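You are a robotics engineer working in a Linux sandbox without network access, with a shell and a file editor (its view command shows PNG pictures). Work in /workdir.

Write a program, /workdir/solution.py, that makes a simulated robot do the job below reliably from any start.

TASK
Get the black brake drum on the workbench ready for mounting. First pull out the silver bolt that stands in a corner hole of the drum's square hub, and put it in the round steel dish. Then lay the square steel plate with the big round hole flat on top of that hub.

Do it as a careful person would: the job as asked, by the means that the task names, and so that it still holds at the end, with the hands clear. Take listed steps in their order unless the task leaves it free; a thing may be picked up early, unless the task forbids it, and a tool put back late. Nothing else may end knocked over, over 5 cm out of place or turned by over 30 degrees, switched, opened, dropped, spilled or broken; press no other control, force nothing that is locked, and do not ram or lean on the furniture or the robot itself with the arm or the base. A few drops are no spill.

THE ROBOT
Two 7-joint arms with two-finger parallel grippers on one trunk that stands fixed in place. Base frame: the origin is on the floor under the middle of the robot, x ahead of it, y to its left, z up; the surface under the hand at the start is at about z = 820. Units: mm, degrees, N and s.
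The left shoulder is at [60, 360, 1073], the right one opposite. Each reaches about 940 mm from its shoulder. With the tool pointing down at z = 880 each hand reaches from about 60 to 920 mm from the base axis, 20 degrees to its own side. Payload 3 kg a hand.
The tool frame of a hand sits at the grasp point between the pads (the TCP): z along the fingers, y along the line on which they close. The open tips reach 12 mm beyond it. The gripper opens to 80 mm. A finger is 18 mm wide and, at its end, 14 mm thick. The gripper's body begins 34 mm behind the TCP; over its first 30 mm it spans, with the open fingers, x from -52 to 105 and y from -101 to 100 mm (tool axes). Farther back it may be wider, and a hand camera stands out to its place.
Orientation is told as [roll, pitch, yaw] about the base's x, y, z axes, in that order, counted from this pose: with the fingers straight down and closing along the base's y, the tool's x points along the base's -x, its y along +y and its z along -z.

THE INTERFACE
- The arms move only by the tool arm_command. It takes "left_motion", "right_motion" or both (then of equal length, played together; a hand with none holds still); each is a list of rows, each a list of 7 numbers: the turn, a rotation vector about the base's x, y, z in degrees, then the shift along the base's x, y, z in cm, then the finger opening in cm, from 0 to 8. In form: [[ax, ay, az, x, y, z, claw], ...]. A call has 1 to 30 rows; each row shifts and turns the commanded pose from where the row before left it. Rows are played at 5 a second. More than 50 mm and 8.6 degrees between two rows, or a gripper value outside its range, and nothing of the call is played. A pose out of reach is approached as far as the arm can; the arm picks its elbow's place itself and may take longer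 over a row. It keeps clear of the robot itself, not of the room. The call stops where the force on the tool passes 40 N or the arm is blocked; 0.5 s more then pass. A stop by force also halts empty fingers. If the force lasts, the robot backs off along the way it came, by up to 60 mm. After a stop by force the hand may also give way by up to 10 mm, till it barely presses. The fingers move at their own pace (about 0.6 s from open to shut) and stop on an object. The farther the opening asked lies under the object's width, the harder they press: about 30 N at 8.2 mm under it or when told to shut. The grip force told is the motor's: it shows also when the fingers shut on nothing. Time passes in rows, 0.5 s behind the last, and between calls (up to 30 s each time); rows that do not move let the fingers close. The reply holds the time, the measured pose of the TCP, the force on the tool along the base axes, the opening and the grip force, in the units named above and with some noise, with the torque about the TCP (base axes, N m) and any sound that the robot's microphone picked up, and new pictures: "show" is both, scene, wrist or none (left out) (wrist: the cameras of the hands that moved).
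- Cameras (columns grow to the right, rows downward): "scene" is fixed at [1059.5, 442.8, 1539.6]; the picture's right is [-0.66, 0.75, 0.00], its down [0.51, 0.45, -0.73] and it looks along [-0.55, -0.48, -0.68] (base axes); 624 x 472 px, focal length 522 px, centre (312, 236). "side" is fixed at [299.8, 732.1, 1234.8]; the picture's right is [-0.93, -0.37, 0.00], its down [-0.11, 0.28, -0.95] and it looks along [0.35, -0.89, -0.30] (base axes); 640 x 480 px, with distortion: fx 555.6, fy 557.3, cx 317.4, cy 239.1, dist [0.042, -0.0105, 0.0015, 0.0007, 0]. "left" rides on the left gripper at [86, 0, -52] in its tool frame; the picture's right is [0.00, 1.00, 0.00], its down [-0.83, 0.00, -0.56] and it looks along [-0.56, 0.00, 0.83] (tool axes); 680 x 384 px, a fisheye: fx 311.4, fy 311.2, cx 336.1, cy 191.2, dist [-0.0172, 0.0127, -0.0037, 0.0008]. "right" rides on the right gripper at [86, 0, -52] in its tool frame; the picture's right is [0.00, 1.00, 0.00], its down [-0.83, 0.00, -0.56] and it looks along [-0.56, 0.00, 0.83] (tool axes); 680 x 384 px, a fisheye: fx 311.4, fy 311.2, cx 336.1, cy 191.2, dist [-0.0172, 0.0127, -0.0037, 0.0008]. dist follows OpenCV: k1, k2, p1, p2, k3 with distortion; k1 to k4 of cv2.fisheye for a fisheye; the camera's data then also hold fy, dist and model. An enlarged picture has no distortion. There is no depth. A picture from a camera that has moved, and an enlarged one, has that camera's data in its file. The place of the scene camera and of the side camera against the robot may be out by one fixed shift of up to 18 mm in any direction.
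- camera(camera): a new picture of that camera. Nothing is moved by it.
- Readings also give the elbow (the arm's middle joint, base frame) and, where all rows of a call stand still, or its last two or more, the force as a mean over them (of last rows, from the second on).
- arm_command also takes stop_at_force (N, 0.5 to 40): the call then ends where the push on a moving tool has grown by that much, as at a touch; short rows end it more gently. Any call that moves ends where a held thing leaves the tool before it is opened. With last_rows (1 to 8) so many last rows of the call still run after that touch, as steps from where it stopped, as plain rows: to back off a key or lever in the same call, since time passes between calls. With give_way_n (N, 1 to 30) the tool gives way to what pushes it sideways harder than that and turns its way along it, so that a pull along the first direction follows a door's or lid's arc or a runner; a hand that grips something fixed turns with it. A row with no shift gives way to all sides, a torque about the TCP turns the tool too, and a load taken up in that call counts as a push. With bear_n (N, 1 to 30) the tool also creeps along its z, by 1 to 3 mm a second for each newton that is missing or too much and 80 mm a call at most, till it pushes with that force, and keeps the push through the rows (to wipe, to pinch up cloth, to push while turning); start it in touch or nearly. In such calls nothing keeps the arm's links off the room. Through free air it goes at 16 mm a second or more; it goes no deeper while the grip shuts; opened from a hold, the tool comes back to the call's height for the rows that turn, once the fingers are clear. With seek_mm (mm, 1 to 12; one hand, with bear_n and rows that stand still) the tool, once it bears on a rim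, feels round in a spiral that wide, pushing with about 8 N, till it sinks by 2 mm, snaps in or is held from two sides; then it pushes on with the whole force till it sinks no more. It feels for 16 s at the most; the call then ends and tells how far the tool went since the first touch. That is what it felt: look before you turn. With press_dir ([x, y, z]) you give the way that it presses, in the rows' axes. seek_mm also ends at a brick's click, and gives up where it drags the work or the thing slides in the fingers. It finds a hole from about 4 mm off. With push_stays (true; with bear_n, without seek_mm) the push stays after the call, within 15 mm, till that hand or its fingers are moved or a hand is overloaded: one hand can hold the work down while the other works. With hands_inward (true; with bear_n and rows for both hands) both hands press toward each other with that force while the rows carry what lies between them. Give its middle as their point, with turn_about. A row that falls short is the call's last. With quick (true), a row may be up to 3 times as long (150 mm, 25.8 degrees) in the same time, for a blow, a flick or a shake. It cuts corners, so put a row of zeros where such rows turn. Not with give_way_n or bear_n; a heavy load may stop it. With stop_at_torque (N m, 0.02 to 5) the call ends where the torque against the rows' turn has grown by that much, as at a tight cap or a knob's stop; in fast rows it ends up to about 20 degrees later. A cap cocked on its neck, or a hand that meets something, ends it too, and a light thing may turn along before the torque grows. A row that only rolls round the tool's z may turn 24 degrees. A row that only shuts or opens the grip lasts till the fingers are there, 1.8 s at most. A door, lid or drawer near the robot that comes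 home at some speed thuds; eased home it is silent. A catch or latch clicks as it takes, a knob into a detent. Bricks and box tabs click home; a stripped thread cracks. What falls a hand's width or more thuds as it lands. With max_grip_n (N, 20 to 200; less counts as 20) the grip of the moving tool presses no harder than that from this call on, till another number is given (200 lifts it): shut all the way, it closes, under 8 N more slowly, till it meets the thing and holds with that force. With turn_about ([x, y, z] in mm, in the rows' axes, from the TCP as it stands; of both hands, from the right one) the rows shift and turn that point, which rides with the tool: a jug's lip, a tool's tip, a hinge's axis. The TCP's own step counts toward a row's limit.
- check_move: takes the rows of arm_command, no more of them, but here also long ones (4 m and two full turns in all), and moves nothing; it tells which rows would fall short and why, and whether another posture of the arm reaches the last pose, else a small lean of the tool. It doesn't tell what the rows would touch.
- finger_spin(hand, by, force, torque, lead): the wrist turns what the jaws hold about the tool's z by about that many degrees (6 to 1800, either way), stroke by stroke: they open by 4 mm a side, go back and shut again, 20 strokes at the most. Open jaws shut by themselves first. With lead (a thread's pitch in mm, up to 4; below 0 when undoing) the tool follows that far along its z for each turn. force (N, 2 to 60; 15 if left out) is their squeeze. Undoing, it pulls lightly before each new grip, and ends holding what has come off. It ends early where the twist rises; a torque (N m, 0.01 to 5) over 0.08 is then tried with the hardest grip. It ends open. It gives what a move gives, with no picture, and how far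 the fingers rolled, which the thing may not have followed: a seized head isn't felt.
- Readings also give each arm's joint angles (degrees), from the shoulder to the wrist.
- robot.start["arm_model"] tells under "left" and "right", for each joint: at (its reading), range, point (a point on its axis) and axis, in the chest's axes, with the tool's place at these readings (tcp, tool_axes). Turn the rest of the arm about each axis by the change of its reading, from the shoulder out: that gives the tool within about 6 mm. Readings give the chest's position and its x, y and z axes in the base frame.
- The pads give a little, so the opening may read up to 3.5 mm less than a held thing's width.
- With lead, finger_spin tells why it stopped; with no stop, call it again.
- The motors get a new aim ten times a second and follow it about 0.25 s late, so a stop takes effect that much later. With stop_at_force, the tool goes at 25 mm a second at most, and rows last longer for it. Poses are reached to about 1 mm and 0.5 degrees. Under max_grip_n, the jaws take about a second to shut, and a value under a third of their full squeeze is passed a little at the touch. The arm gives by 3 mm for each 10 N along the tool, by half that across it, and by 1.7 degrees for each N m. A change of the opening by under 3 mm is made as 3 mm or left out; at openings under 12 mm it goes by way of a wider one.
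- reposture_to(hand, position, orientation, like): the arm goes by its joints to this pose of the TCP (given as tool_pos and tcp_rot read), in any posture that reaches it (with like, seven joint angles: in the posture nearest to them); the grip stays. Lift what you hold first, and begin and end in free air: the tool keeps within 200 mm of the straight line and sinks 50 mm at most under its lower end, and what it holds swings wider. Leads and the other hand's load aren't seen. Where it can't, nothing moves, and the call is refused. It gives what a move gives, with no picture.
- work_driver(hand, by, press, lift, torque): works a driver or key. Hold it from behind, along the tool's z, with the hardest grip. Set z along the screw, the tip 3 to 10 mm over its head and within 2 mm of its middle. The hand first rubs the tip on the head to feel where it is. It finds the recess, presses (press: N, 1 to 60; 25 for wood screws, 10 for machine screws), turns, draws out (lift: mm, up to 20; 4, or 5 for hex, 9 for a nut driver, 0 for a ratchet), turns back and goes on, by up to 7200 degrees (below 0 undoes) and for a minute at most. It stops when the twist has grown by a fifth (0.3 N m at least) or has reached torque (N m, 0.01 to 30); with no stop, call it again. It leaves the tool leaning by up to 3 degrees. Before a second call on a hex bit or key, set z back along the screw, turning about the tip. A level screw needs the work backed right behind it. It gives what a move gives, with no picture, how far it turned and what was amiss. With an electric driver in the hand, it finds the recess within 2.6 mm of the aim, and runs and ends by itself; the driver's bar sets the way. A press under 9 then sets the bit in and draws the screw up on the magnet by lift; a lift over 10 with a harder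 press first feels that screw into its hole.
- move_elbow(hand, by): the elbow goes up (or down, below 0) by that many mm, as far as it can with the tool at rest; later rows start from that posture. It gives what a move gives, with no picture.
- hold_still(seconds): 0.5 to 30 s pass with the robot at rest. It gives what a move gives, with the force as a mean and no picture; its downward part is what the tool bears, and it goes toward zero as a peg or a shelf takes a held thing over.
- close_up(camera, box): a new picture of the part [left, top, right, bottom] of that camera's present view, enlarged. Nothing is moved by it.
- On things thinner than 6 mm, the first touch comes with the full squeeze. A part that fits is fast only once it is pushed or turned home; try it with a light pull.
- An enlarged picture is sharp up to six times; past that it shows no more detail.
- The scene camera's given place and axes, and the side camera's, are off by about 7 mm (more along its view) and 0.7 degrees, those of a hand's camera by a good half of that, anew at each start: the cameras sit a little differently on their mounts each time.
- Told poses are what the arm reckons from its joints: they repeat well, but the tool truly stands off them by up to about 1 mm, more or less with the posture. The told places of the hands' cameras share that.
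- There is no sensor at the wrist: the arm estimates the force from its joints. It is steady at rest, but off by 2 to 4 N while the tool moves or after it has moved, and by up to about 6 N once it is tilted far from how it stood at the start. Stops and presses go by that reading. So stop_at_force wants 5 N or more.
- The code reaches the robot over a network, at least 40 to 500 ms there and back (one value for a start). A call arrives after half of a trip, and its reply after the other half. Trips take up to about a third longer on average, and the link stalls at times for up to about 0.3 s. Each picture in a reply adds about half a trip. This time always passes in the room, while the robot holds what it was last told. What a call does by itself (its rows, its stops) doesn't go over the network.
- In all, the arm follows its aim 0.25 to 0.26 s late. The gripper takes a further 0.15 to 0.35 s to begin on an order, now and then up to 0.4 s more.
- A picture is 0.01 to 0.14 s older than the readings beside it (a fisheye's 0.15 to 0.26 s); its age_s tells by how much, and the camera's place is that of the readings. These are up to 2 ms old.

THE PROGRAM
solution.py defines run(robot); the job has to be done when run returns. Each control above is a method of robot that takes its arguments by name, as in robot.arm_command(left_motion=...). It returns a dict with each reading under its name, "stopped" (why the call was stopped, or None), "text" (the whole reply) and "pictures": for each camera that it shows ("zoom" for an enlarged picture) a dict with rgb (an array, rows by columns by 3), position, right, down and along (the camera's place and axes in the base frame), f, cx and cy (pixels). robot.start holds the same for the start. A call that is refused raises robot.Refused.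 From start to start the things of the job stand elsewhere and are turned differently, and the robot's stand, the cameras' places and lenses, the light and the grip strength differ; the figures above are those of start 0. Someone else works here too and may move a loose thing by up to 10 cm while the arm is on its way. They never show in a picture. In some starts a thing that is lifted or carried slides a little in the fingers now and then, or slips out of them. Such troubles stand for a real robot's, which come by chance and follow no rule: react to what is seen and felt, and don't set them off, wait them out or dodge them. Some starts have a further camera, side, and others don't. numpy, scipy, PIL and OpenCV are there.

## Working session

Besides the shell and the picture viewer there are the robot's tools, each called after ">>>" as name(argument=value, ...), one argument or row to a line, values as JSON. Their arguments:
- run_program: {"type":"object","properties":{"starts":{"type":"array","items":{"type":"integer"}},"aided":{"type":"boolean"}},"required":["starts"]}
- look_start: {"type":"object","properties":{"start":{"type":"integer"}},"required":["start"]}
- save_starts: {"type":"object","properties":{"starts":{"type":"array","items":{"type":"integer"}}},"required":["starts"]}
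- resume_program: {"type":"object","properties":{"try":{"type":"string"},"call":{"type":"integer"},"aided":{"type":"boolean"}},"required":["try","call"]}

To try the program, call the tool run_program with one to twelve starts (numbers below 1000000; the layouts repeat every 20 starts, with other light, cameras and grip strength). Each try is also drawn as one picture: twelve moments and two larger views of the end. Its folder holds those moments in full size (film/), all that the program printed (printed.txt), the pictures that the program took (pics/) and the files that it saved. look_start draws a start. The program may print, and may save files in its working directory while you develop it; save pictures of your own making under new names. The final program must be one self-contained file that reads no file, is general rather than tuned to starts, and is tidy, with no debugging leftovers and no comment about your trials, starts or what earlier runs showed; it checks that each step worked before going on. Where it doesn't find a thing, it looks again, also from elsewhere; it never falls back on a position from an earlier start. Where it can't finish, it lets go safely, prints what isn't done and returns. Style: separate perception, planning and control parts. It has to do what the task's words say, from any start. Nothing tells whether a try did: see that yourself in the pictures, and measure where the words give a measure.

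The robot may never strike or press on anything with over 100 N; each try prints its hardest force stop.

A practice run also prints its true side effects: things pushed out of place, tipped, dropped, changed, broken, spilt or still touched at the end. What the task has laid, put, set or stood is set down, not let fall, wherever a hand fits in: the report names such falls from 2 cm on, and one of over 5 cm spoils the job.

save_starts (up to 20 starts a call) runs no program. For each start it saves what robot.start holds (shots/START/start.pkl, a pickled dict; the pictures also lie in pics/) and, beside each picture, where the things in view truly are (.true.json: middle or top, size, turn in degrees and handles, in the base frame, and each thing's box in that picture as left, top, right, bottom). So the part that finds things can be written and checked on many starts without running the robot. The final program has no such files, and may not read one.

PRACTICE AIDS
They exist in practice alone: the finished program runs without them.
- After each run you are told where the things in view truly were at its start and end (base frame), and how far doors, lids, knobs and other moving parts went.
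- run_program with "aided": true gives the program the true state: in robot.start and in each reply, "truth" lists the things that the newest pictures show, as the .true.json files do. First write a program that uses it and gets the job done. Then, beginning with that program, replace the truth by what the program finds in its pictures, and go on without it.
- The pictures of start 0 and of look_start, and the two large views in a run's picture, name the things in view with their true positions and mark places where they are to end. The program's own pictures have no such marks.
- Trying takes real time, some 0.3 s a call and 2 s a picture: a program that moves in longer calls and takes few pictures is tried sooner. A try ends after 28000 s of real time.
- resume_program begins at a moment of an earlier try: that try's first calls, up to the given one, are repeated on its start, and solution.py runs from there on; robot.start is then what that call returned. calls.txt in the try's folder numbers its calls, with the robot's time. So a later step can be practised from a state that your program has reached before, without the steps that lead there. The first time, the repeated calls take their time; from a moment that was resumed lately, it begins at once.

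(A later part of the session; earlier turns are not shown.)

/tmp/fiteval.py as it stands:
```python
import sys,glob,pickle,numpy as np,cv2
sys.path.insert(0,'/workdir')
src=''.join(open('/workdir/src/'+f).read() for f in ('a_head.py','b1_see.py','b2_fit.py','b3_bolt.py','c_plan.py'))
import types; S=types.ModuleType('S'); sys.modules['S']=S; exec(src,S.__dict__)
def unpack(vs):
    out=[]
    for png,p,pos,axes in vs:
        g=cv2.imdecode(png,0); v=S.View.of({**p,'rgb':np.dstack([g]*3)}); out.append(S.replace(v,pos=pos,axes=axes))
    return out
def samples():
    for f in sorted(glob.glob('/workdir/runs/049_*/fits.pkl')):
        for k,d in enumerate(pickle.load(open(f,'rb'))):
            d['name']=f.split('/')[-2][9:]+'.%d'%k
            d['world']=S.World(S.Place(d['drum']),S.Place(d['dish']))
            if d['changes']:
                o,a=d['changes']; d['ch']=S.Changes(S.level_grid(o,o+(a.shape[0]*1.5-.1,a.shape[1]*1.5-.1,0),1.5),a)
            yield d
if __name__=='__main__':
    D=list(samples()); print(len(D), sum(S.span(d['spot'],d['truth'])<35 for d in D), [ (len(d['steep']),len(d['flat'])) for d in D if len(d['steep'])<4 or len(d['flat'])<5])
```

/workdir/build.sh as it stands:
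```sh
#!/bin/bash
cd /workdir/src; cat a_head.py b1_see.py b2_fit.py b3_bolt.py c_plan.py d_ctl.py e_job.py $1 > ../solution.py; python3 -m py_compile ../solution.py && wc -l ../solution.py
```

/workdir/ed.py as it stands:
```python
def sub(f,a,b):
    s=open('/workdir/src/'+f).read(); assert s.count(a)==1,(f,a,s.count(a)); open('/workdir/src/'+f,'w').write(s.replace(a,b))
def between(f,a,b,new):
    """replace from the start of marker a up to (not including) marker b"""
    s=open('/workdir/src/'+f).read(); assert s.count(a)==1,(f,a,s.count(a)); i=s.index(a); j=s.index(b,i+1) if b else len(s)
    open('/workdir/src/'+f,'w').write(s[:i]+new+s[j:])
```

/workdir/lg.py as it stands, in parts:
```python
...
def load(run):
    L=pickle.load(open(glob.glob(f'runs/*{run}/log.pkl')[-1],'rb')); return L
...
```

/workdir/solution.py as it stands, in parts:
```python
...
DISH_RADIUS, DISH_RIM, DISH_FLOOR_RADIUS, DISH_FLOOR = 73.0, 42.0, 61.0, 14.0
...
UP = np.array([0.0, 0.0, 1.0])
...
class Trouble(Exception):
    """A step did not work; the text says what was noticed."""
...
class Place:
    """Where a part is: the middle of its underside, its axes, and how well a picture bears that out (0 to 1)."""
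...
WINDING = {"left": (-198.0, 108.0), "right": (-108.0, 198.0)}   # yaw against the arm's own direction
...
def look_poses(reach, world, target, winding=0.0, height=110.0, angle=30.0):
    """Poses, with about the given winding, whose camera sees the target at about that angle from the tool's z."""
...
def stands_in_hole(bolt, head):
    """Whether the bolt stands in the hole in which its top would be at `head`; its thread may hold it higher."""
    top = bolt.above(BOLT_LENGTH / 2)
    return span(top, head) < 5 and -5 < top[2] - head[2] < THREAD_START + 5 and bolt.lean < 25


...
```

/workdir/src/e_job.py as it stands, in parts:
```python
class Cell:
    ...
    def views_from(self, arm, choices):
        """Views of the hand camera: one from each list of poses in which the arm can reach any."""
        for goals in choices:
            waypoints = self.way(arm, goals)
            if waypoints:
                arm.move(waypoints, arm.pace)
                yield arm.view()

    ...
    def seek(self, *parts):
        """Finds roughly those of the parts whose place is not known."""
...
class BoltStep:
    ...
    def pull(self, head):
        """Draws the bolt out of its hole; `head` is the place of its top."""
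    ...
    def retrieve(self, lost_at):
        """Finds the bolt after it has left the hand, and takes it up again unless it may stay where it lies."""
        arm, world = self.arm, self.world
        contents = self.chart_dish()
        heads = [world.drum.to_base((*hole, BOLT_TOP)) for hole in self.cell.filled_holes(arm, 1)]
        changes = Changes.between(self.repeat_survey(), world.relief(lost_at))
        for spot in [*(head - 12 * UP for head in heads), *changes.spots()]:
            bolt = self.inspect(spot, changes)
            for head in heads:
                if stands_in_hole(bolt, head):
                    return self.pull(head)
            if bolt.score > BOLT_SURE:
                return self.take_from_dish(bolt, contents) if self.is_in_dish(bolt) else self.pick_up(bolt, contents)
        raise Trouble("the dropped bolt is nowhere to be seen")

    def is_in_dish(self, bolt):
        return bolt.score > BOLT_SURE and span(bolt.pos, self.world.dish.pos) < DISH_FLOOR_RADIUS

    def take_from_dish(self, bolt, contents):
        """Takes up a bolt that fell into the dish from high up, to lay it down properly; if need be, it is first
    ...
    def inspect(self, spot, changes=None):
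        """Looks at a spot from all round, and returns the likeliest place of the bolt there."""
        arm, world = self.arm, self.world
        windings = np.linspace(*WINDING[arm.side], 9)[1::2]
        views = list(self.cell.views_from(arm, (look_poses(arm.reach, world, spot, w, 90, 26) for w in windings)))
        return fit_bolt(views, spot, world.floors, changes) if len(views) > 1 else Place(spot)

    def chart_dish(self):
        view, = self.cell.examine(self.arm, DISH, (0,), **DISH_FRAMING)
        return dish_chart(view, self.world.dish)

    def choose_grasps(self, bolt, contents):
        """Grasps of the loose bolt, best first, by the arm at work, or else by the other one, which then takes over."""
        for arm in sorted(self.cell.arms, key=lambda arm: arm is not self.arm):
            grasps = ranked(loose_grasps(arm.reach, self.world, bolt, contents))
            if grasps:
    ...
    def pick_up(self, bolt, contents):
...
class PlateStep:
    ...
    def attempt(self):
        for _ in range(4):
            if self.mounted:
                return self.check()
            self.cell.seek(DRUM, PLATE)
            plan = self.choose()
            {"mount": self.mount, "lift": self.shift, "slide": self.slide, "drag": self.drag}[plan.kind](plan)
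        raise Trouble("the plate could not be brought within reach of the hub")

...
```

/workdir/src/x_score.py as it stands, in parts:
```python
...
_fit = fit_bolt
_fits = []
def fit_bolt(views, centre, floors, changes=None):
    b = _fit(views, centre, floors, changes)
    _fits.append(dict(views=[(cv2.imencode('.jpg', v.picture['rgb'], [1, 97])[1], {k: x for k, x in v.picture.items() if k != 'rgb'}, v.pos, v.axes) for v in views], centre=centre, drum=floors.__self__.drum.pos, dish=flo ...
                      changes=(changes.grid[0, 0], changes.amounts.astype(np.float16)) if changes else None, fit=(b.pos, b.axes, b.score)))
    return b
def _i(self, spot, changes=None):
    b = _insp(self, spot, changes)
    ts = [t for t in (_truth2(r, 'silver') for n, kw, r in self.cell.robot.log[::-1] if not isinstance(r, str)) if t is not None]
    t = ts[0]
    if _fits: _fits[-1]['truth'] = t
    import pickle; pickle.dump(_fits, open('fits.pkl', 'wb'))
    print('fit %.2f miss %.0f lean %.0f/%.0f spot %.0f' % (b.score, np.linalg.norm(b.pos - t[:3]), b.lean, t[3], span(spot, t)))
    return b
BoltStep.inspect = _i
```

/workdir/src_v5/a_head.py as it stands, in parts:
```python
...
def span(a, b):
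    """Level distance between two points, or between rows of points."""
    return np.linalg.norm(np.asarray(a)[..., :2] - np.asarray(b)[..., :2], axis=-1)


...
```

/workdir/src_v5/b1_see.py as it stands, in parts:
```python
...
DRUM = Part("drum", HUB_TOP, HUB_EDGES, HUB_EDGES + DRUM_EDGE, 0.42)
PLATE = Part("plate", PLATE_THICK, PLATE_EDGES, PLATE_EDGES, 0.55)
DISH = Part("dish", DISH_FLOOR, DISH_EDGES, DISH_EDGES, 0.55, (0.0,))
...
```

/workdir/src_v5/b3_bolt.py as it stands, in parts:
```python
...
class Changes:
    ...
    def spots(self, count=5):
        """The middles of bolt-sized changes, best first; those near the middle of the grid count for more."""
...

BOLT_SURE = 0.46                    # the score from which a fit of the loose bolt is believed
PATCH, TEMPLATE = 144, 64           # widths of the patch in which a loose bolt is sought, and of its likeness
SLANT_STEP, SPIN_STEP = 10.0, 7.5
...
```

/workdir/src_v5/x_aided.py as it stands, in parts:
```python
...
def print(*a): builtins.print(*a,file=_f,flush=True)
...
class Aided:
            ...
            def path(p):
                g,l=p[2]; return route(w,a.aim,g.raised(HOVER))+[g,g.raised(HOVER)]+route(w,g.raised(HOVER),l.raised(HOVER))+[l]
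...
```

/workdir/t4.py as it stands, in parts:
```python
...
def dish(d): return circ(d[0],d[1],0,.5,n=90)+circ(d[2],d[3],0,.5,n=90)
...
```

```bash
cd /workdir && python3 - <<'E'
from ed import *
sub('src/e_job.py','self.cell.seek(DRUM, PLATE)','self.cell.seek(DRUM, DISH, PLATE)')
E
cat src/x_gather.py; nproc; free -g | head -2
cat > /tmp/ev1.py <<'E'
import sys; sys.path.insert(0,'/tmp')
from fiteval import *
from multiprocessing import Pool
D=list(samples())
def f(i):
    d=D[i]; st,fl=unpack(d['steep']),unpack(d['flat'])
    out=[]
    for vs in (st,st+fl,fl):
        if len(vs)<2: out.append(None); continue
        b=S.fit_bolt(vs,d['spot'],d['world'].floors,d.get('ch'))
        out.append((b.score,float(np.linalg.norm(b.pos-d['truth'])),b.lean))
    return out
if __name__=='__main__':
    with Pool(4) as p: R=p.map(f,range(len(D)))
    pickle.dump(R,open('/tmp/ev1.pkl','wb'))
    for d,r in zip(D,R):
        t=S.span(d['spot'],d['truth'])<35
        print('%-6s %s rd %3.0f rdish %3.0f z %3.0f'%(d['name'],'T' if t else '-',S.span(d['spot'],d['drum']),S.span(d['spot'],d['dish']),d['truth'][2]-820 if t else 0),' | '.join('%.2f e%3.0f l%3.0f'%x if x else '--' for x in r))
E
time OMP_NUM_THREADS=1 timeout 560 python3 /tmp/ev1.py > /tmp/ev1.txt; grep " T " /tmp/ev1.txt
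```

```text
import pickle
_data = []
def _truth2(reply, key):
    T = reply.get('truth') or []; T = T['things'] if isinstance(T, dict) else T
    t = [t for t in T if key in t['name']]
    return np.array([*t[0]['centre'], t[0]['tilt']]) if t else None
def _truth_now(self):
    return next(t for t in (_truth2(r, 'silver') for n, kw, r in self.cell.robot.log[::-1] if not isinstance(r, str)) if t is not None)
def _gather(self, spot, changes):
    arm, world = self.arm, self.world
    w = np.linspace(*WINDING[arm.side], 9)
    steep = list(self.cell.views_from(arm, (look_poses(arm.reach, world, spot, x, 90, 26) for x in w[1::2])))
    flat = list(self.cell.views_from(arm, (look_poses(arm.reach, world, spot, x, 70, 44) for x in w[::-2])))
    pack = lambda vs: [(cv2.imencode('.png', v.picture['rgb'].mean(axis=2).round().astype(np.uint8))[1], {k: x for k, x in v.picture.items() if k != 'rgb'}, v.pos, v.axes) for v in vs]
    ch = None
    if changes:
        g = level_grid(spot - (90, 90, 0), spot + (90, 90, 0), 1.5); ch = (g[0, 0], look_up(changes.grid, changes.amounts, g))
    _data.append(dict(steep=pack(steep), flat=pack(flat), spot=spot, drum=world.drum.pos, dish=world.dish.pos, changes=ch, truth=_truth_now(self)))
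    pickle.dump(_data, open('fits.pkl', 'wb'))
    return steep + flat
def _retrieve(self, lost_at):
    arm, world = self.arm, self.world
    contents = self.chart_dish()
    heads = [world.drum.to_base((*hole, BOLT_TOP)) for hole in self.cell.filled_holes(arm, 1)]
    changes = Changes.between(self.repeat_survey(), world.relief(lost_at))
    t = _truth_now(self)
    spots = list(changes.spots())
    rank = [k for k, s in enumerate(spots) if span(s, t) < 30]
    true = spots[rank[0]] if rank else t[:3] + (8, -6, 0)
    print('rank', rank[:1], 'r %.0f %.0f z %.0f' % (span(t, world.drum.pos), span(t, world.dish.pos), t[2]))
    false = [s for s in spots if span(s, t) > 75][:1]
    if span(t, world.dish.pos) > 110 and not getattr(self, 'did_dish', 0):
        self.did_dish = 1; false = [world.dish.above(DISH_FLOOR + 10) + 25 * heading(_rng.uniform(0, 360))]
    for s in false: _gather(self, s, changes)
    views = _gather(self, true, changes)
    bolt = fit_bolt(views, t[:3], world.floors, None)
    if span(bolt.pos, t) > 6: bolt = fit_bolt(views[:4], t[:3], world.floors, None)
    for head in heads:
        if stands_in_hole(bolt, head): return self.pull(head)
    self.tries_in_dish = 5
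    try:
        return self.take_from_dish(replace(bolt, score=1), contents) if span(t, world.dish.pos) < 61 else self.pick_up(bolt, contents)
    except Trouble as e:
        if 'neither' in str(e): raise SystemError('stuck')
        raise
BoltStep.retrieve = _retrieve
_rng = np.random.default_rng(1)
ATTEMPTS = 5
def _drop(self):
    global _rng
    n = getattr(self, 'dropped', 0)
    self.dropped = n + 1
    arm, world = self.arm, self.world
    if n == 0:
        self.top = arm.aim
        _rng = np.random.default_rng(int(abs(self.cell.robot.start['left_tool_pos'][0] * 10 + world.dish.pos[0] * 1000)))
    else:
        self.cell.go(arm, [self.top])
    goal = look_poses(arm.reach, world, world.dish.above(DISH_FLOOR), 0, **DISH_FRAMING)[0]
    path = [arm.aim] + route(arm.reach, world, arm.aim, goal)
    k = int(np.argmax([span(a.pos, b.pos) for a, b in zip(path, path[1:])]))
    arm.move(path[1:k + 1], CARRY)
    s = np.linspace(0, 1, 20)[1:]
    poses = [path[k].towards(path[k + 1], x) for x in s * s * (3 - 2 * s)]
    rows = rows_through([arm.aim, *poses], 0)
    j = int(_rng.integers(11, 18)) if n < 2 else int(_rng.integers(3, 12))
    for r in rows[j:]: r[6] = min(arm.width / 10 + 2, 8)
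    arm.reading = arm.robot.arm_command(**{arm.side + '_motion': rows})
    arm.aim = arm.measured(poses[-1].yaw) if arm.reading['stopped'] else poses[-1]
    arm.holds = None
    arm.last_held_at = poses[min(j + 2, len(poses) - 1)].pos
    raise Trouble('drop')
BoltStep.lay_in_dish = _drop
PlateStep.attempt = lambda self: None
BoltStep.give_up = lambda self: None
2
               total        used        free      shared  buff/cache   available
Mem:               3           0           3           0           0           3Traceback (most recent call last):
  File "<stdin>", line 2, in <module>
  File "/workdir/ed.py", line 2, in sub
    s=open('/workdir/src/'+f).read(); assert s.count(a)==1,(f,a,s.count(a)); open('/workdir/src/'+f,'w').write(s.replace(a,b))
      ~~~~^^^^^^^^^^^^^^^^^^^
FileNotFoundError: [Errno 2] No such file or directory: '/workdir/src/src/e_job.py'
multiprocessing.pool.RemoteTraceback: 
"""
Traceback (most recent call last):
  File "/tmp/ev1.py", line 11, in f
    out.append((b.score,float(np.linalg.norm(b.pos-d['truth'])),b.lean))
                                             ~~~~~^~~~~~~~~~~
ValueError: operands could not be broadcast together with shapes (3,) (4,) 
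"""

The above exception was the direct cause of the following exception:

Traceback (most recent call last):
  File "/tmp/ev1.py", line 14, in <module>
    with Pool(4) as p: R=p.map(f,range(len(D)))
                         ~~~~~^^^^^^^^^^^^^^^^^
ValueError: operands could not be broadcast together with shapes (3,) (4,) 

real	0m17.164s
user	0m32.317s
sys	0m0.333s
```

```bash
cd /workdir && python3 - <<'E'
from ed import *
sub('e_job.py','self.cell.seek(DRUM, PLATE)','self.cell.seek(DRUM, DISH, PLATE)')
E
sed -i "s/b.pos-d\['truth'\]/b.pos-d['truth'][:3]/; s/Pool(4)/Pool(2)/" /tmp/ev1.py
sed -i "s/print('%-6s %s rd %3.0f rdish %3.0f z %3.0f'%(/print('%-6s %s rd %3.0f rdish %3.0f z %3.0f tl %3.0f'%(/; s/d\['truth'\]\[2\]-820 if t else 0)/d['truth'][2]-820 if t else 0,d['truth'][3] if t else 0)/" /tmp/ev1.py
time OMP_NUM_THREADS=1 timeout 570 python3 /tmp/ev1.py > /tmp/ev1.txt; grep " T " /tmp/ev1.txt
```

```text
63.1   T rd 396 rdish  50 z  22 tl  79 0.60 e  3 l 80 | 0.54 e  1 l 80 | 0.50 e  1 l 80
63.3   T rd 364 rdish  44 z  23 tl  81 0.50 e  1 l 80 | 0.51 e  1 l 80 | 0.54 e  2 l 80
63.5   T rd 312 rdish 120 z   8 tl  79 0.66 e  1 l 80 | 0.66 e  1 l 80 | 0.67 e  1 l 80
63.7   T rd 203 rdish 200 z   8 tl  79 0.74 e  1 l 80 | 0.74 e  2 l 80 | 0.75 e  1 l 80
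66.1   T rd 254 rdish  33 z  22 tl  79 0.49 e  2 l 90 | 0.52 e  1 l 80 | 0.58 e  2 l 80
66.3   T rd 240 rdish  49 z  23 tl  78 0.63 e  2 l 80 | 0.60 e  1 l 80 | 0.59 e  1 l 80
66.5   T rd  96 rdish 173 z   8 tl  79 0.17 e 29 l 80 | 0.11 e 30 l100 | 0.18 e 38 l 10
67.1   T rd 317 rdish  55 z  22 tl  79 0.58 e  1 l 80 | 0.51 e  2 l 80 | 0.48 e  1 l 80
67.3   T rd 253 rdish 112 z   8 tl  79 0.69 e  2 l 80 | 0.66 e  2 l 80 | 0.67 e  2 l 80
67.5   T rd  75 rdish 290 z 107 tl  79 0.92 e  2 l 80 | 0.82 e  2 l 80 | 0.76 e  2 l 80
67.7   T rd 265 rdish 158 z   8 tl  79 0.72 e  2 l 80 | 0.73 e  2 l 80 | 0.79 e  2 l 80
71.1   T rd 313 rdish  48 z  24 tl  75 0.51 e  2 l 80 | 0.53 e  2 l 80 | 0.55 e  3 l 70
71.3   T rd 275 rdish 100 z   8 tl  79 0.58 e  3 l 80 | 0.58 e  2 l 80 | 0.59 e  2 l 80
71.5   T rd 212 rdish 148 z   9 tl  80 0.63 e  2 l 80 | 0.68 e  2 l 80 | 0.74 e  2 l 80
71.7   T rd  84 rdish 276 z   8 tl  79 0.50 e 98 l 80 | 0.35 e103 l 80 | 0.33 e132 l 80
75.1   T rd 373 rdish  32 z  22 tl  79 0.60 e  2 l 90 | 0.54 e  1 l 80 | 0.54 e  1 l 80
75.3   T rd 421 rdish  17 z  23 tl  82 0.49 e 38 l170 | 0.44 e  1 l 90 | 0.40 e  1 l 80
75.5   T rd 251 rdish 154 z   8 tl  79 0.71 e  1 l 80 | 0.70 e  1 l 80 | 0.71 e  1 l 80
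75.7   T rd 252 rdish 153 z   8 tl  79 0.74 e  1 l 80 | 0.71 e  1 l 80 | 0.71 e  1 l 80
76.1   T rd 240 rdish 141 z   8 tl  79 0.76 e  1 l 80 | 0.74 e  1 l 80 | 0.75 e  1 l 80
76.3   T rd 193 rdish  99 z   8 tl  79 0.80 e  2 l 80 | 0.70 e  1 l 80 | 0.67 e  1 l 80
76.5   T rd 270 rdish 292 z   8 tl  79 0.64 e  1 l 80 | 0.60 e  1 l 80 | 0.59 e  1 l 80
76.7   T rd 206 rdish 188 z   8 tl  79 0.61 e  1 l 80 | 0.57 e  1 l 80 | 0.61 e  1 l 80
78.1   T rd 306 rdish 173 z   8 tl  79 0.77 e  1 l 80 | 0.73 e  1 l 80 | 0.71 e  1 l 80
78.3   T rd 475 rdish  24 z  23 tl  80 0.67 e  1 l 90 | 0.57 e  1 l 80 | 0.53 e  1 l 80
78.5   T rd 170 rdish 282 z   8 tl  79 0.74 e  1 l 80 | 0.70 e  1 l 80 | 0.68 e  1 l 80
78.7   T rd 314 rdish 226 z   8 tl  79 0.67 e  2 l 80 | 0.62 e  1 l 80 | 0.61 e  1 l 80
79.1   T rd  40 rdish 257 z 132 tl   0 0.52 e  3 l  0 | 0.50 e  2 l  0 | 0.49 e  1 l  0
79.3   T rd 209 rdish  92 z   8 tl  79 0.64 e  1 l 80 | 0.57 e  1 l 80 | 0.53 e  1 l 80
79.5   T rd 256 rdish  42 z  22 tl  79 0.57 e  2 l 80 | 0.57 e  2 l 80 | 0.62 e  1 l 80
79.7   T rd 277 rdish  22 z  22 tl  79 0.52 e  1 l 80 | 0.53 e  1 l 80 | 0.54 e  1 l 80
81.1   T rd 358 rdish 125 z   8 tl  79 0.66 e  1 l 90 | 0.63 e  2 l 80 | 0.68 e  1 l 80
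81.3   T rd 298 rdish 133 z   8 tl  79 0.63 e  1 l 80 | 0.70 e  1 l 80 | 0.77 e  1 l 80
81.5   T rd 161 rdish 280 z   8 tl  79 0.69 e  2 l 80 | 0.67 e  2 l 80 | 0.66 e  1 l 80
81.7   T rd 182 rdish 255 z   8 tl  79 0.75 e  1 l 80 | 0.69 e  2 l 80 | 0.69 e  1 l 80
82.1   T rd  42 rdish 229 z 132 tl   0 0.53 e  2 l  0 | 0.46 e  1 l  0 | 0.45 e  2 l  0
82.3   T rd 210 rdish  59 z  35 tl  19 0.48 e  1 l 20 | 0.40 e  1 l 20 | 0.36 e  2 l 20
82.5   T rd 223 rdish  44 z  22 tl  79 0.60 e  2 l 80 | 0.54 e  2 l 80 | 0.52 e  2 l 80
82.7   T rd 218 rdish  53 z  22 tl  79 0.66 e  2 l 80 | 0.56 e  2 l 80 | 0.50 e  4 l 70
85.1   T rd 260 rdish  32 z  22 tl  79 0.68 e  1 l 80 | 0.61 e  1 l 80 | 0.57 e  1 l 80
85.3   T rd 293 rdish  34 z  24 tl  74 0.71 e  1 l 80 | 0.61 e  1 l 70 | 0.60 e  1 l 70
85.5   T rd 191 rdish  81 z   8 tl  79 0.58 e  2 l 80 | 0.51 e  2 l 80 | 0.49 e  2 l 80
85.7   T rd 183 rdish 154 z   8 tl  79 0.74 e  2 l 80 | 0.66 e  1 l 80 | 0.62 e  1 l 80
88.1   T rd 290 rdish  58 z  22 tl  79 0.51 e  2 l 80 | 0.52 e  1 l 80 | 0.56 e  1 l 80
88.3   T rd 231 rdish  85 z   8 tl  79 0.46 e  4 l 80 | 0.47 e  1 l 80 | 0.53 e  2 l 80
88.5   T rd 174 rdish 149 z   8 tl  79 0.76 e  1 l 80 | 0.76 e  1 l 80 | 0.79 e  1 l 80
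88.7   T rd 174 rdish 152 z   8 tl  79 0.72 e  2 l 80 | 0.71 e  2 l 80 | 0.74 e  1 l 80
real	5m56.594s
user	11m29.659s
sys	0m0.632s
```

```bash
cd /workdir && grep -v " T " /tmp/ev1.txt
```

```text
63.0   - rd 550 rdish 202 z   0 tl   0 0.30 e161 l 60 | 0.24 e161 l 90 | 0.28 e165 l 70
63.2   - rd 378 rdish  65 z   0 tl   0 0.28 e 91 l100 | 0.25 e 54 l 60 | 0.34 e 53 l 60
63.4   - rd 410 rdish  25 z   0 tl   0 0.41 e154 l170 | 0.33 e139 l 80 | 0.33 e120 l 60
63.6   - rd 406 rdish  12 z   0 tl   0 0.46 e178 l170 | 0.32 e176 l170 | 0.36 e207 l 90
66.0   - rd  57 rdish 218 z   0 tl   0 0.47 e202 l 80 | 0.38 e202 l 80 | 0.39 e197 l 90
66.2   - rd  57 rdish 219 z   0 tl   0 0.47 e200 l 80 | 0.39 e200 l 80 | 0.39 e195 l 90
66.4   - rd 236 rdish  25 z   0 tl   0 0.53 e182 l180 | 0.35 e182 l180 | 0.34 e193 l 60
67.0   - rd 390 rdish 231 z   0 tl   0 0.21 e217 l 90 | 0.16 e223 l 80 | 0.18 e222 l 80
67.2   - rd 382 rdish  25 z   0 tl   0 0.52 e109 l180 | 0.36 e110 l180 | 0.36 e137 l 90
67.4   - rd 352 rdish  24 z   0 tl   0 0.40 e290 l170 | 0.32 e286 l 80 | 0.40 e297 l 70
67.6   - rd 352 rdish  26 z   0 tl   0 0.46 e169 l170 | 0.31 e168 l 80 | 0.39 e170 l 70
71.0   - rd 191 rdish 180 z   0 tl   0 0.22 e165 l100 | 0.15 e164 l 70 | 0.16 e159 l 60
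71.2   - rd 191 rdish 179 z   0 tl   0 0.21 e139 l100 | 0.16 e129 l 90 | 0.16 e127 l 60
71.4   - rd 335 rdish  25 z   0 tl   0 0.41 e140 l170 | 0.31 e119 l 60 | 0.34 e119 l 60
71.6   - rd 257 rdish 107 z   0 tl   0 0.47 e172 l180 | 0.35 e170 l180 | 0.30 e177 l170
75.0   - rd 664 rdish 278 z   0 tl   0 0.24 e295 l100 | 0.18 e295 l100 | 0.26 e266 l 70
75.2   - rd 208 rdish 326 z   0 tl   0 0.22 e353 l 80 | 0.18 e349 l 80 | 0.19 e348 l 70
75.4   - rd 417 rdish  25 z   0 tl   0 0.47 e131 l170 | 0.37 e157 l 80 | 0.37 e159 l 80
75.6   - rd 383 rdish  48 z   0 tl   0 0.51 e133 l170 | 0.34 e133 l170 | 0.30 e169 l 90
76.0   - rd 316 rdish  25 z   0 tl   0 0.46 e166 l170 | 0.28 e132 l 90 | 0.28 e123 l 60
76.2   - rd  23 rdish 273 z   0 tl   0 0.37 e198 l170 | 0.28 e204 l 60 | 0.33 e199 l 80
76.4   - rd  22 rdish 275 z   0 tl   0 0.38 e267 l170 | 0.30 e269 l 80 | 0.30 e266 l 70
76.6   - rd  21 rdish 274 z   0 tl   0 0.40 e216 l170 | 0.31 e206 l 80 | 0.29 e241 l 80
78.0   - rd 476 rdish  25 z   0 tl   0 0.48 e196 l180 | 0.29 e207 l 90 | 0.34 e208 l 90
78.2   - rd  82 rdish 391 z   0 tl   0 0.44 e464 l 80 | 0.40 e459 l 80 | 0.42 e460 l 80
78.4   - rd 478 rdish  30 z   0 tl   0 0.47 e285 l180 | 0.41 e292 l 80 | 0.42 e291 l 80
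78.6   - rd 455 rdish  18 z   0 tl   0 0.47 e251 l 90 | 0.43 e250 l 80 | 0.41 e250 l 80
79.0   - rd 322 rdish  25 z   0 tl   0 0.48 e298 l180 | 0.34 e294 l170 | 0.29 e294 l 60
79.2   - rd 413 rdish 116 z   0 tl   0 0.18 e172 l110 | 0.17 e193 l 80 | 0.18 e193 l 80
79.4   - rd 411 rdish 114 z   0 tl   0 0.22 e 99 l100 | 0.17 e121 l 90 | 0.20 e122 l 80
79.6   - rd 411 rdish 113 z   0 tl   0 0.22 e 91 l100 | 0.17 e102 l 90 | 0.20 e103 l 80
81.0   - rd 402 rdish  25 z   0 tl   0 0.50 e111 l180 | 0.34 e111 l180 | 0.31 e127 l 60
81.2   - rd 535 rdish 114 z   0 tl   0 0.34 e186 l110 | 0.24 e215 l 80 | 0.26 e240 l 80
81.4   - rd 521 rdish 130 z   0 tl   0 0.25 e392 l 80 | 0.22 e412 l 80 | 0.26 e419 l 80
81.6   - rd 521 rdish 129 z   0 tl   0 0.25 e377 l 70 | 0.21 e374 l 70 | 0.22 e385 l 80
82.0   - rd 293 rdish  25 z   0 tl   0 0.46 e277 l180 | 0.30 e277 l180 | 0.33 e289 l 70
82.2   - rd 143 rdish 136 z   0 tl   0 0.19 e 99 l 80 | 0.17 e 86 l110 | 0.18 e 89 l110
82.4   - rd 140 rdish 136 z   0 tl   0 0.19 e 69 l 90 | 0.16 e110 l 90 | 0.20 e110 l 90
82.6   - rd 140 rdish 140 z   0 tl   0 0.19 e 57 l100 | 0.17 e 99 l 80 | 0.19 e 96 l 90
85.0   - rd 141 rdish 300 z   0 tl   0 0.20 e293 l 70 | 0.15 e291 l 90 | 0.14 e294 l100
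85.2   - rd 232 rdish  34 z   0 tl   0 0.51 e 55 l180 | 0.34 e 72 l180 | 0.35 e 75 l 60
85.4   - rd 278 rdish  30 z   0 tl   0 0.43 e 87 l170 | 0.35 e 85 l170 | 0.34 e 76 l 60
85.6   - rd 279 rdish  25 z   0 tl   0 0.57 e179 l180 | 0.40 e159 l 80 | 0.40 e171 l 90
88.0   - rd 353 rdish  42 z   0 tl   0 0.49 e 77 l180 | 0.32 e 66 l 80 | 0.33 e 66 l 80
88.2   - rd 341 rdish  37 z   0 tl   0 0.47 e115 l170 | 0.37 e114 l170 | 0.36 e142 l 90
88.4   - rd 346 rdish  25 z   0 tl   0 0.48 e166 l170 | 0.36 e167 l170 | 0.39 e171 l 60
88.6   - rd 305 rdish  43 z   0 tl   0 0.51 e118 l170 | 0.40 e120 l170 | 0.37 e128 l 70
```

```bash
cd /workdir && python3 - <<'E'
from ed import *
sub('b3_bolt.py','''BOLT_SURE = 0.46                    # the score from which a fit of the loose bolt is believed
''','''BOLT_LIKELY, BOLT_SURE = 0.38, 0.45  # scores from which a fit of the loose bolt is the best guess, and is believed
BOLT_PLAIN = 0.6                    # from this score on, views from above are enough to tell it from a nut
''')
sub('e_job.py','''        for spot in [*(head - 12 * UP for head in heads), *changes.spots()]:
            bolt = self.inspect(spot, changes)
            for head in heads:
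                if stands_in_hole(bolt, head):
                    return self.pull(head)
            if bolt.score > BOLT_SURE:
                return self.take_from_dish(bolt, contents) if self.is_in_dish(bolt) else self.pick_up(bolt, contents)
        raise Trouble("the dropped bolt is nowhere to be seen")

    def is_in_dish(self, bolt):
        return bolt.score > BOLT_SURE and span(bolt.pos, self.world.dish.pos) < DISH_FLOOR_RADIUS
''','''        fits = []
        for spot in [*(head - 12 * UP for head in heads), *changes.spots()]:
            fits.append(self.inspect(spot, changes))
            for head in heads:
                if stands_in_hole(fits[-1], head):
                    return self.pull(head)
            if fits[-1].score > BOLT_SURE:
                break
        bolt = max(fits, key=lambda fit: fit.score)
        if bolt.score < BOLT_LIKELY:
            raise Trouble("the dropped bolt is nowhere to be seen")
        return self.take_from_dish(bolt, contents) if self.is_in_dish(bolt) else self.pick_up(bolt, contents)

    def is_in_dish(self, bolt):
        return bolt.score > BOLT_LIKELY and span(bolt.pos, self.world.dish.pos) < DISH_FLOOR_RADIUS
''')
sub('e_job.py','''        """Looks at a spot from all round, and returns the likeliest place of the bolt there."""
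        arm, world = self.arm, self.world
        windings = np.linspace(*WINDING[arm.side], 9)[1::2]
        views = list(self.cell.views_from(arm, (look_poses(arm.reach, world, spot, w, 90, 26) for w in windings)))
        return fit_bolt(views, spot, world.floors, changes) if len(views) > 1 else Place(spot)
''','''        """Looks at a spot from all round, and returns the likeliest place of the bolt there.

        It looks from above first, and if that leaves a doubt, also at a slant.
        """
        arm, world = self.arm, self.world
        all_round, views, bolt = np.linspace(*WINDING[arm.side], 9), [], Place(spot)
        for windings, framing in ((all_round[1::2], (90, 26)), (all_round[::-2], (70, 44))):
            views += self.cell.views_from(arm, (look_poses(arm.reach, world, spot, w, *framing) for w in windings))
            if len(views) > 1:
                bolt = fit_bolt(views, spot, world.floors, changes)
                if not BOLT_LIKELY < bolt.score < BOLT_PLAIN:
                    break
        return bolt
''')
E
sed -i 's/^BOLT_LIKELY, BOLT_SURE = 0.38, 0.45  # scores from which a fit of the loose bolt is the best guess, and is believed/BOLT_LIKELY = 0.38                  # the score from which a fit of the loose bolt will do, if there is no better one\nBOLT_SURE = 0.45                    # from this score on, it is believed at once/' src/b3_bolt.py
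./build.sh && awk 'length>120' solution.py; grep -n "print(" solution.py; grep -n "^BOLT_LIKELY" -A3 solution.py; python3 -m pyflakes solution.py 2>/dev/null | head
```

```text
1952 ../solution.py
1609:            return print("The bolt lies in the dish, and is left there.")
1938:            print(f"Trouble: {trouble}.")
1948:        print(f"Not done: {step.goal}.")
1952:        print(f"The hands are not parked: {trouble}.")
592:BOLT_LIKELY = 0.38                  # the score from which a fit of the loose bolt will do, if there is no better one
593-BOLT_SURE = 0.45                    # from this score on, it is believed at once
594-BOLT_PLAIN = 0.6                    # from this score on, views from above are enough to tell it from a nut
595-PATCH, TEMPLATE = 144, 64           # widths of the patch in which a loose bolt is sought, and of its likeness
```

>>> run_program(
  starts=[111,112,113,114,117,120,121,122,123,124,125,126],
)

```text
start 111: the program ran to its end; ended at 235 s after 160 calls; force stops 2, the hardest at 40 N; side effects: none; picture: runs/051_start111/film.png
truly, at the start (base frame, mm): silver flange bolt middle [551.0, 269.0, 939.0], turned -87.0 degrees; steel parts dish middle [317.0, 64.0, 841.0], turned 7.0 degrees; steel setting plate middle [295.0, 550.0, 825.0], turned -44.0 degrees; right brake drum middle [586.0, 304.0, 888.0], turned -87.0 degrees; sponge middle [560.0, 630.0, 836.0]; nut middle [338.0, 40.0, 838.0], turned 42.0 degrees; washer middle [346.0, 91.0, 835.0], turned 2.0 degrees; nut middle [317.0, 76.0, 838.0], turned 72.0 degrees; nut middle [293.0, 43.0, 838.0], turned 12.0 degrees
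truly, at the end (base frame, mm): silver flange bolt middle [321.0, 40.0, 842.0], turned -4.0 degrees; steel parts dish middle [317.0, 64.0, 841.0], turned 7.0 degrees; steel setting plate middle [586.0, 303.0, 947.0], turned -86.0 degrees; right brake drum middle [586.0, 304.0, 888.0], turned -87.0 degrees
Trouble: the fingers did not get into the plate's hole.

start 112: the program ran to its end; ended at 226 s after 124 calls; force stops 1, the hardest at 40 N; side effects: none; picture: runs/051_start112/film.png
truly, at the start (base frame, mm): silver flange bolt middle [697.0, -85.0, 939.0], turned -166.0 degrees; steel parts dish middle [451.0, -344.0, 841.0], turned 99.0 degrees; steel setting plate middle [559.0, 365.0, 825.0], turned 43.0 degrees; right brake drum middle [738.0, -113.0, 888.0], turned -166.0 degrees; nut middle [475.0, -322.0, 838.0], turned 134.0 degrees; nut middle [473.0, -368.0, 838.0], turned 104.0 degrees; washer middle [423.0, -316.0, 835.0], turned 94.0 degrees; nut middle [439.0, -345.0, 838.0], turned 164.0 degrees; washer middle [425.0, -374.0, 835.0], turned 94.0 degrees; sponge middle [710.0, 230.0, 836.0]
truly, at the end (base frame, mm): silver flange bolt middle [498.0, -333.0, 842.0], turned 53.0 degrees; steel parts dish middle [451.0, -344.0, 841.0], turned 99.0 degrees; steel setting plate middle [739.0, -113.0, 947.0], turned 18.0 degrees; right brake drum middle [738.0, -113.0, 888.0], turned -166.0 degrees; washer middle [425.0, -374.0, 835.0], turned 94.0 degrees; nut middle [439.0, -345.0, 838.0], turned 164.0 degrees; nut middle [473.0, -368.0, 838.0], turned 104.0 degrees; washer middle [423.0, -316.0, 835.0], turned 94.0 degrees; nut middle [475.0, -322.0, 838.0], turned 134.0 degrees

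start 113: the program ran to its end; ended at 249 s after 158 calls; force stops 0; side effects: none; picture: runs/051_start113/film.png
truly, at the start (base frame, mm): silver flange bolt middle [555.0, 7.0, 939.0], turned -123.0 degrees; steel parts dish middle [567.0, -311.0, 841.0], turned 35.0 degrees; steel setting plate middle [758.0, 256.0, 825.0], turned 90.0 degrees; right brake drum middle [604.0, 14.0, 888.0], turned -123.0 degrees; nut middle [561.0, -301.0, 838.0], turned 100.0 degrees; washer middle [529.0, -301.0, 835.0], turned 30.0 degrees; nut middle [555.0, -341.0, 838.0], turned 40.0 degrees; washer middle [580.0, -274.0, 835.0], turned 30.0 degrees; nut middle [597.0, -323.0, 838.0], turned 70.0 degrees
truly, at the end (base frame, mm): silver flange bolt middle [587.0, -300.0, 842.0], turned -67.0 degrees; steel parts dish middle [567.0, -311.0, 841.0], turned 35.0 degrees; steel setting plate middle [604.0, 14.0, 947.0], turned 57.0 degrees; right brake drum middle [604.0, 14.0, 888.0], turned -123.0 degrees
Trouble: the fingers did not get into the plate's hole.

start 114: the program ran to its end; ended at 236 s after 142 calls; force stops 1, the hardest at 40 N; side effects: none; picture: runs/051_start114/film.png
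truly, at the start (base frame, mm): silver flange bolt middle [655.0, -207.0, 939.0], turned -43.0 degrees; steel parts dish middle [414.0, 1.0, 841.0], turned 123.0 degrees; steel setting plate middle [868.0, 416.0, 825.0], turned 122.0 degrees; right brake drum middle [656.0, -158.0, 888.0], turned -43.0 degrees; crumpled paper ball middle [671.0, -461.0, 846.0], turned -135.0 degrees; nut middle [443.0, -12.0, 838.0], turned 128.0 degrees; washer middle [402.0, -37.0, 835.0], turned 118.0 degrees; nut middle [403.0, -5.0, 838.0], turned -172.0 degrees; nut middle [426.0, 30.0, 838.0], turned 158.0 degrees
truly, at the end (base frame, mm): silver flange bolt middle [437.0, 12.0, 842.0], turned -68.0 degrees; steel parts dish middle [414.0, 1.0, 841.0], turned 123.0 degrees; steel setting plate middle [657.0, -158.0, 947.0], turned -43.0 degrees; right brake drum middle [655.0, -158.0, 888.0], turned -43.0 degrees
Trouble: the plate is not seen in its place.

start 117: the program ran to its end; ended at 256 s after 136 calls; force stops 1, the hardest at 40 N; side effects: none; picture: runs/051_start117/film.png
truly, at the start (base frame, mm): silver flange bolt middle [526.0, 434.0, 939.0], turned 99.0 degrees; steel parts dish middle [444.0, 72.0, 841.0], turned -44.0 degrees; steel setting plate middle [333.0, 736.0, 825.0], turned -166.0 degrees; right brake drum middle [495.0, 396.0, 888.0], turned 99.0 degrees; washer middle [483.0, 66.0, 835.0], turned -49.0 degrees; nut middle [453.0, 80.0, 838.0], turned 21.0 degrees; washer middle [447.0, 111.0, 835.0], turned -49.0 degrees; nut middle [438.0, 41.0, 838.0], turned -9.0 degrees; nut middle [413.0, 78.0, 838.0], turned -39.0 degrees; crumpled paper ball middle [801.0, 98.0, 846.0], turned -90.0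 degrees
truly, at the end (base frame, mm): silver flange bolt middle [396.0, 70.0, 842.0], turned -172.0 degrees; steel parts dish middle [444.0, 72.0, 841.0], turned -44.0 degrees; steel setting plate middle [494.0, 396.0, 947.0], turned -72.0 degrees; right brake drum middle [495.0, 396.0, 888.0], turned 100.0 degrees
Trouble: the plate is not seen in its place.

start 120: the program ran to its end; ended at 222 s after 136 calls; force stops 1, the hardest at 40 N; side effects: none; picture: runs/051_start120/film.png
truly, at the start (base frame, mm): silver flange bolt middle [743.0, 17.0, 939.0], turned -135.0 degrees; steel parts dish middle [587.0, -180.0, 841.0], turned -91.0 degrees; steel setting plate middle [706.0, 215.0, 825.0], turned -34.0 degrees; right brake drum middle [792.0, 14.0, 888.0], turned -135.0 degrees; nut middle [560.0, -197.0, 838.0], turned -56.0 degrees; washer middle [610.0, -212.0, 835.0], turned -96.0 degrees; nut middle [599.0, -181.0, 838.0], turned -26.0 degrees; nut middle [570.0, -153.0, 838.0], turned -86.0 degrees; washer middle [618.0, -155.0, 835.0], turned -96.0 degrees; crumpled paper ball middle [742.0, -391.0, 846.0], turned -135.0 degrees
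truly, at the end (base frame, mm): silver flange bolt middle [565.0, -178.0, 842.0], turned 52.0 degrees; steel parts dish middle [587.0, -180.0, 841.0], turned -91.0 degrees; steel setting plate middle [792.0, 13.0, 947.0], turned -140.0 degrees; right brake drum middle [792.0, 14.0, 888.0], turned -135.0 degrees

start 121: the program ran to its end; ended at 208 s after 130 calls; force stops 0; side effects: none; picture: runs/051_start121/film.png
truly, at the start (base frame, mm): silver flange bolt middle [750.0, -296.0, 939.0], turned 159.0 degrees; steel parts dish middle [438.0, -69.0, 841.0], turned 86.0 degrees; steel setting plate middle [697.0, 173.0, 825.0], turned -58.0 degrees; right brake drum middle [767.0, -342.0, 888.0], turned 159.0 degrees; nut middle [466.0, -53.0, 838.0], turned 121.0 degrees; nut middle [454.0, -97.0, 838.0], turned 91.0 degrees; washer middle [417.0, -36.0, 835.0], turned 81.0 degrees; washer middle [406.0, -93.0, 835.0], turned 81.0 degrees; nut middle [427.0, -67.0, 838.0], turned 151.0 degrees
truly, at the end (base frame, mm): silver flange bolt middle [481.0, -93.0, 842.0], turned -46.0 degrees; steel parts dish middle [438.0, -69.0, 841.0], turned 86.0 degrees; steel setting plate middle [767.0, -340.0, 947.0], turned -16.0 degrees; right brake drum middle [767.0, -341.0, 888.0], turned 159.0 degrees

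start 122: the program ran to its end; ended at 200 s after 120 calls; force stops 0; side effects: none; picture: runs/051_start122/film.png
truly, at the start (base frame, mm): silver flange bolt middle [708.0, -89.0, 939.0], turned -135.0 degrees; steel parts dish middle [504.0, -182.0, 841.0], turned -162.0 degrees; steel setting plate middle [663.0, 197.0, 825.0], turned 66.0 degrees; right brake drum middle [757.0, -92.0, 888.0], turned -135.0 degrees; washer middle [481.0, -214.0, 835.0], turned -167.0 degrees; nut middle [507.0, -193.0, 838.0], turned -97.0 degrees; washer middle [538.0, -203.0, 835.0], turned -167.0 degrees; nut middle [479.0, -162.0, 838.0], turned -127.0 degrees; nut middle [524.0, -157.0, 838.0], turned -157.0 degrees
truly, at the end (base frame, mm): silver flange bolt middle [513.0, -137.0, 842.0], turned 89.0 degrees; steel parts dish middle [504.0, -182.0, 841.0], turned -162.0 degrees; steel setting plate middle [757.0, -93.0, 947.0], turned 48.0 degrees; right brake drum middle [757.0, -92.0, 888.0], turned -135.0 degrees

start 123: the program ran to its end; ended at 243 s after 149 calls; force stops 0; side effects: none; picture: runs/051_start123/film.png
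truly, at the start (base frame, mm): silver flange bolt middle [725.0, 99.0, 939.0], turned 41.0 degrees; steel parts dish middle [610.0, -292.0, 841.0], turned 102.0 degrees; steel setting plate middle [892.0, 365.0, 825.0], turned -91.0 degrees; right brake drum middle [676.0, 105.0, 888.0], turned 41.0 degrees; nut middle [633.0, -269.0, 838.0], turned 137.0 degrees; washer middle [581.0, -265.0, 835.0], turned 97.0 degrees; nut middle [598.0, -293.0, 838.0], turned 167.0 degrees; nut middle [633.0, -314.0, 838.0], turned 107.0 degrees; washer middle [586.0, -323.0, 835.0], turned 97.0 degrees
truly, at the end (base frame, mm): silver flange bolt middle [635.0, -291.0, 842.0], turned 90.0 degrees; steel parts dish middle [610.0, -292.0, 841.0], turned 102.0 degrees; steel setting plate middle [677.0, 105.0, 947.0], turned -138.0 degrees; right brake drum middle [676.0, 105.0, 888.0], turned 41.0 degrees
Trouble: the plate is not seen in its place.

start 124: the program ran to its end; ended at 227 s after 118 calls; force stops 1, the hardest at 40 N; side effects: none; picture: runs/051_start124/film.png
truly, at the start (base frame, mm): silver flange bolt middle [710.0, -153.0, 939.0], turned -50.0 degrees; steel parts dish middle [394.0, -18.0, 841.0], turned 133.0 degrees; steel setting plate middle [897.0, 306.0, 825.0], turned -118.0 degrees; right brake drum middle [718.0, -104.0, 888.0], turned -50.0 degrees; nut middle [401.0, 13.0, 838.0], turned 168.0 degrees; washer middle [389.0, -57.0, 835.0], turned 128.0 degrees; nut middle [425.0, -25.0, 838.0], turned 138.0 degrees; nut middle [384.0, -25.0, 838.0], turned -162.0 degrees; washer middle [355.0, -10.0, 835.0], turned 128.0 degrees
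truly, at the end (base frame, mm): silver flange bolt middle [375.0, 21.0, 842.0], turned 117.0 degrees; steel parts dish middle [394.0, -18.0, 841.0], turned 133.0 degrees; steel setting plate middle [717.0, -106.0, 947.0], turned 130.0 degrees; right brake drum middle [718.0, -104.0, 888.0], turned -50.0 degrees

start 125: the program ran to its end; ended at 454 s after 225 calls; force stops 1, the hardest at 40 N; side effects: none; picture: runs/051_start125/film.png
truly, at the start (base frame, mm): silver flange bolt middle [711.0, -111.0, 939.0], turned -138.0 degrees; steel parts dish middle [532.0, 21.0, 841.0], turned 123.0 degrees; steel setting plate middle [842.0, 377.0, 825.0], turned 160.0 degrees; right brake drum middle [759.0, -116.0, 888.0], turned -137.0 degrees; washer middle [520.0, -17.0, 835.0], turned 118.0 degrees; nut middle [561.0, 9.0, 838.0], turned 128.0 degrees; nut middle [521.0, 16.0, 838.0], turned -172.0 degrees; nut middle [544.0, 51.0, 838.0], turned 158.0 degrees; washer middle [495.0, 35.0, 835.0], turned 118.0 degrees
truly, at the end (base frame, mm): silver flange bolt middle [561.0, 5.0, 842.0], turned -154.0 degrees; steel parts dish middle [532.0, 21.0, 841.0], turned 123.0 degrees; steel setting plate middle [760.0, -114.0, 947.0], turned -142.0 degrees; right brake drum middle [759.0, -116.0, 888.0], turned -137.0 degrees
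Trouble: the right arm was stopped (stopped in row 4 (right hand): the held thing left the tool; the commanded pose is now the measured one).

start 126: the program ran to its end; ended at 198 s after 117 calls; force stops 1, the hardest at 40 N; side effects: none; picture: runs/051_start126/film.png
truly, at the start (base frame, mm): silver flange bolt middle [669.0, 321.0, 939.0], turned 1.0 degrees; steel parts dish middle [552.0, 111.0, 841.0], turned -149.0 degrees; steel setting plate middle [367.0, 502.0, 825.0], turned 23.0 degrees; right brake drum middle [636.0, 357.0, 888.0], turned 1.0 degrees; nut middle [523.0, 125.0, 838.0], turned -114.0 degrees; washer middle [537.0, 74.0, 835.0], turned -154.0 degrees; nut middle [557.0, 100.0, 838.0], turned -84.0 degrees; nut middle [566.0, 140.0, 838.0], turned -144.0 degrees; washer middle [590.0, 98.0, 835.0], turned -154.0 degrees
truly, at the end (base frame, mm): silver flange bolt middle [533.0, 150.0, 842.0], turned 90.0 degrees; steel parts dish middle [552.0, 111.0, 841.0], turned -149.0 degrees; steel setting plate middle [636.0, 357.0, 947.0], turned 1.0 degrees; right brake drum middle [636.0, 357.0, 888.0], turned 1.0 degrees
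```

```bash
cd /workdir && cp solution.py v6_solution.py && rm -rf src_v6 && cp -r src src_v6 && python3 - <<'E'
import pickle,glob,numpy as np
for f in sorted(glob.glob('/workdir/runs/04[3679]_*/log.pkl')):
    L=pickle.load(open(f,'rb'))
    for i,(n,kw,r) in enumerate(L):
        if isinstance(r,dict) and r.get('stopped') and ('40' in r['stopped'] or 'stop_at_force' not in kw) and 'left the tool' not in r['stopped']:
            side='left' if 'left_motion' in kw else 'right'
            rows=np.array(kw[side+'_motion'])
            print(f.split('/')[-2],i,r['stopped'][:110],{k:v for k,v in kw.items() if 'motion' not in k},len(rows),rows.sum(0)[:6].round(1),rows[0,6],r[side+'_width'],r[side+'_tool_pos'][2])
E
```

```text
043_start103 38 stopped in row 10 (right hand): the force on the tool passed its limit at 40 N (the readings are from after th {'stop_at_force': 10.0} 13 [0.  0.  0.  0.  0.  1.3] 0.0 15.4 977.1
043_start118 198 stopped in row 17 (right hand): the force on the tool passed its limit at 40 N (the readings are from after th {'stop_at_force': 6.0} 21 [ 0.   0.   0.   0.   0.  -4.1] 0.0 1.0 832.6
046_start116 185 stopped in row 1 (right hand): the force on the tool passed its limit at 40 N (the readings are from after the {} 1 [0. 0. 0. 0. 0. 0.] 0.0 47.5 832.8
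046_start118 93 stopped in row 1 (right hand): the force on the tool passed its limit at 40 N (the readings are from after the {} 1 [0. 0. 0. 0. 0. 0.] 0.0 8.2 832.3
047_start65 278 stopped in row 1 (right hand): the force on the tool passed its limit at 40 N (the readings are from after the {} 1 [0. 0. 0. 0. 0. 0.] 0.0 23.1 933.4
047_start69 93 stopped in row 1 (right hand): the force on the tool passed its limit at 40 N (the readings are from after the {} 1 [0. 0. 0. 0. 0. 0.] 0.0 10.7 832.8
047_start70 38 stopped in row 11 (left hand): the force on the tool passed its limit at 40 N (the readings are from after the {'stop_at_force': 10.0} 13 [0.  0.  0.  0.  0.  1.3] 0.0 13.8 977.5
049_start63 38 stopped in row 11 (right hand): the force on the tool passed its limit at 40 N (the readings are from after th {'stop_at_force': 10.0} 13 [0.  0.  0.  0.  0.  1.3] 0.0 15.4 977.2
049_start63 480 stopped in row 1 (right hand): the force on the tool passed its limit at 40 N (the readings are from after the {} 1 [0. 0. 0. 0. 0. 0.] 0.0 41.3 832.1
049_start66 38 stopped in row 11 (left hand): the force on the tool passed its limit at 40 N (the readings are from after the {'stop_at_force': 10.0} 13 [0.  0.  0.  0.  0.  1.3] 0.0 14.1 977.9
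049_start66 261 stopped in row 1 (left hand): the force on the tool passed its limit at 40 N (the readings are from after the  {} 1 [0. 0. 0. 0. 0. 0.] 0.0 19.7 849.1
049_start71 38 stopped in row 10 (left hand): the force on the tool passed its limit at 40 N (the readings are from after the {'stop_at_force': 10.0} 13 [0.  0.  0.  0.  0.  1.3] 0.0 14.0 977.2
049_start71 331 stopped in row 28 (left hand): the force on the tool passed its limit at 40 N (the readings are from after the {'stop_at_force': 6.0} 28 [ 0.   0.   0.   0.   0.  -5.5] 2.7600000000000002 27.8 833.0
049_start75 348 stopped in row 1 (right hand): the force on the tool passed its limit at 40 N (the readings are from after the {} 1 [0. 0. 0. 0. 0. 0.] 0.0 34.0 832.2
049_start75 441 stopped in row 1 (right hand): the force on the tool passed its limit at 40 N (the readings are from after the {} 1 [0. 0. 0. 0. 0. 0.] 0.0 25.1 833.8
049_start79 236 stopped in row 1 (right hand): the force on the tool passed its limit at 40 N (the readings are from after the {} 1 [0. 0. 0. 0. 0. 0.] 0.0 7.9 833.8
049_start79 425 stopped in row 1 (right hand): the force on the tool passed its limit at 40 N (the readings are from after the {} 1 [0. 0. 0. 0. 0. 0.] 0.0 42.9 847.5
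049_start82 42 stopped in row 9 (right hand): the force on the tool passed its limit at 40 N (the readings are from after the {} 10 [-0.  -0.  20.   0.  -0.1  0. ] 0.0 13.9 980.0
049_start88 38 stopped in row 10 (right hand): the force on the tool passed its limit at 40 N (the readings are from after th {'stop_at_force': 10.0} 13 [0.  0.  0.  0.  0.  1.3] 0.0 13.8 978.7
```

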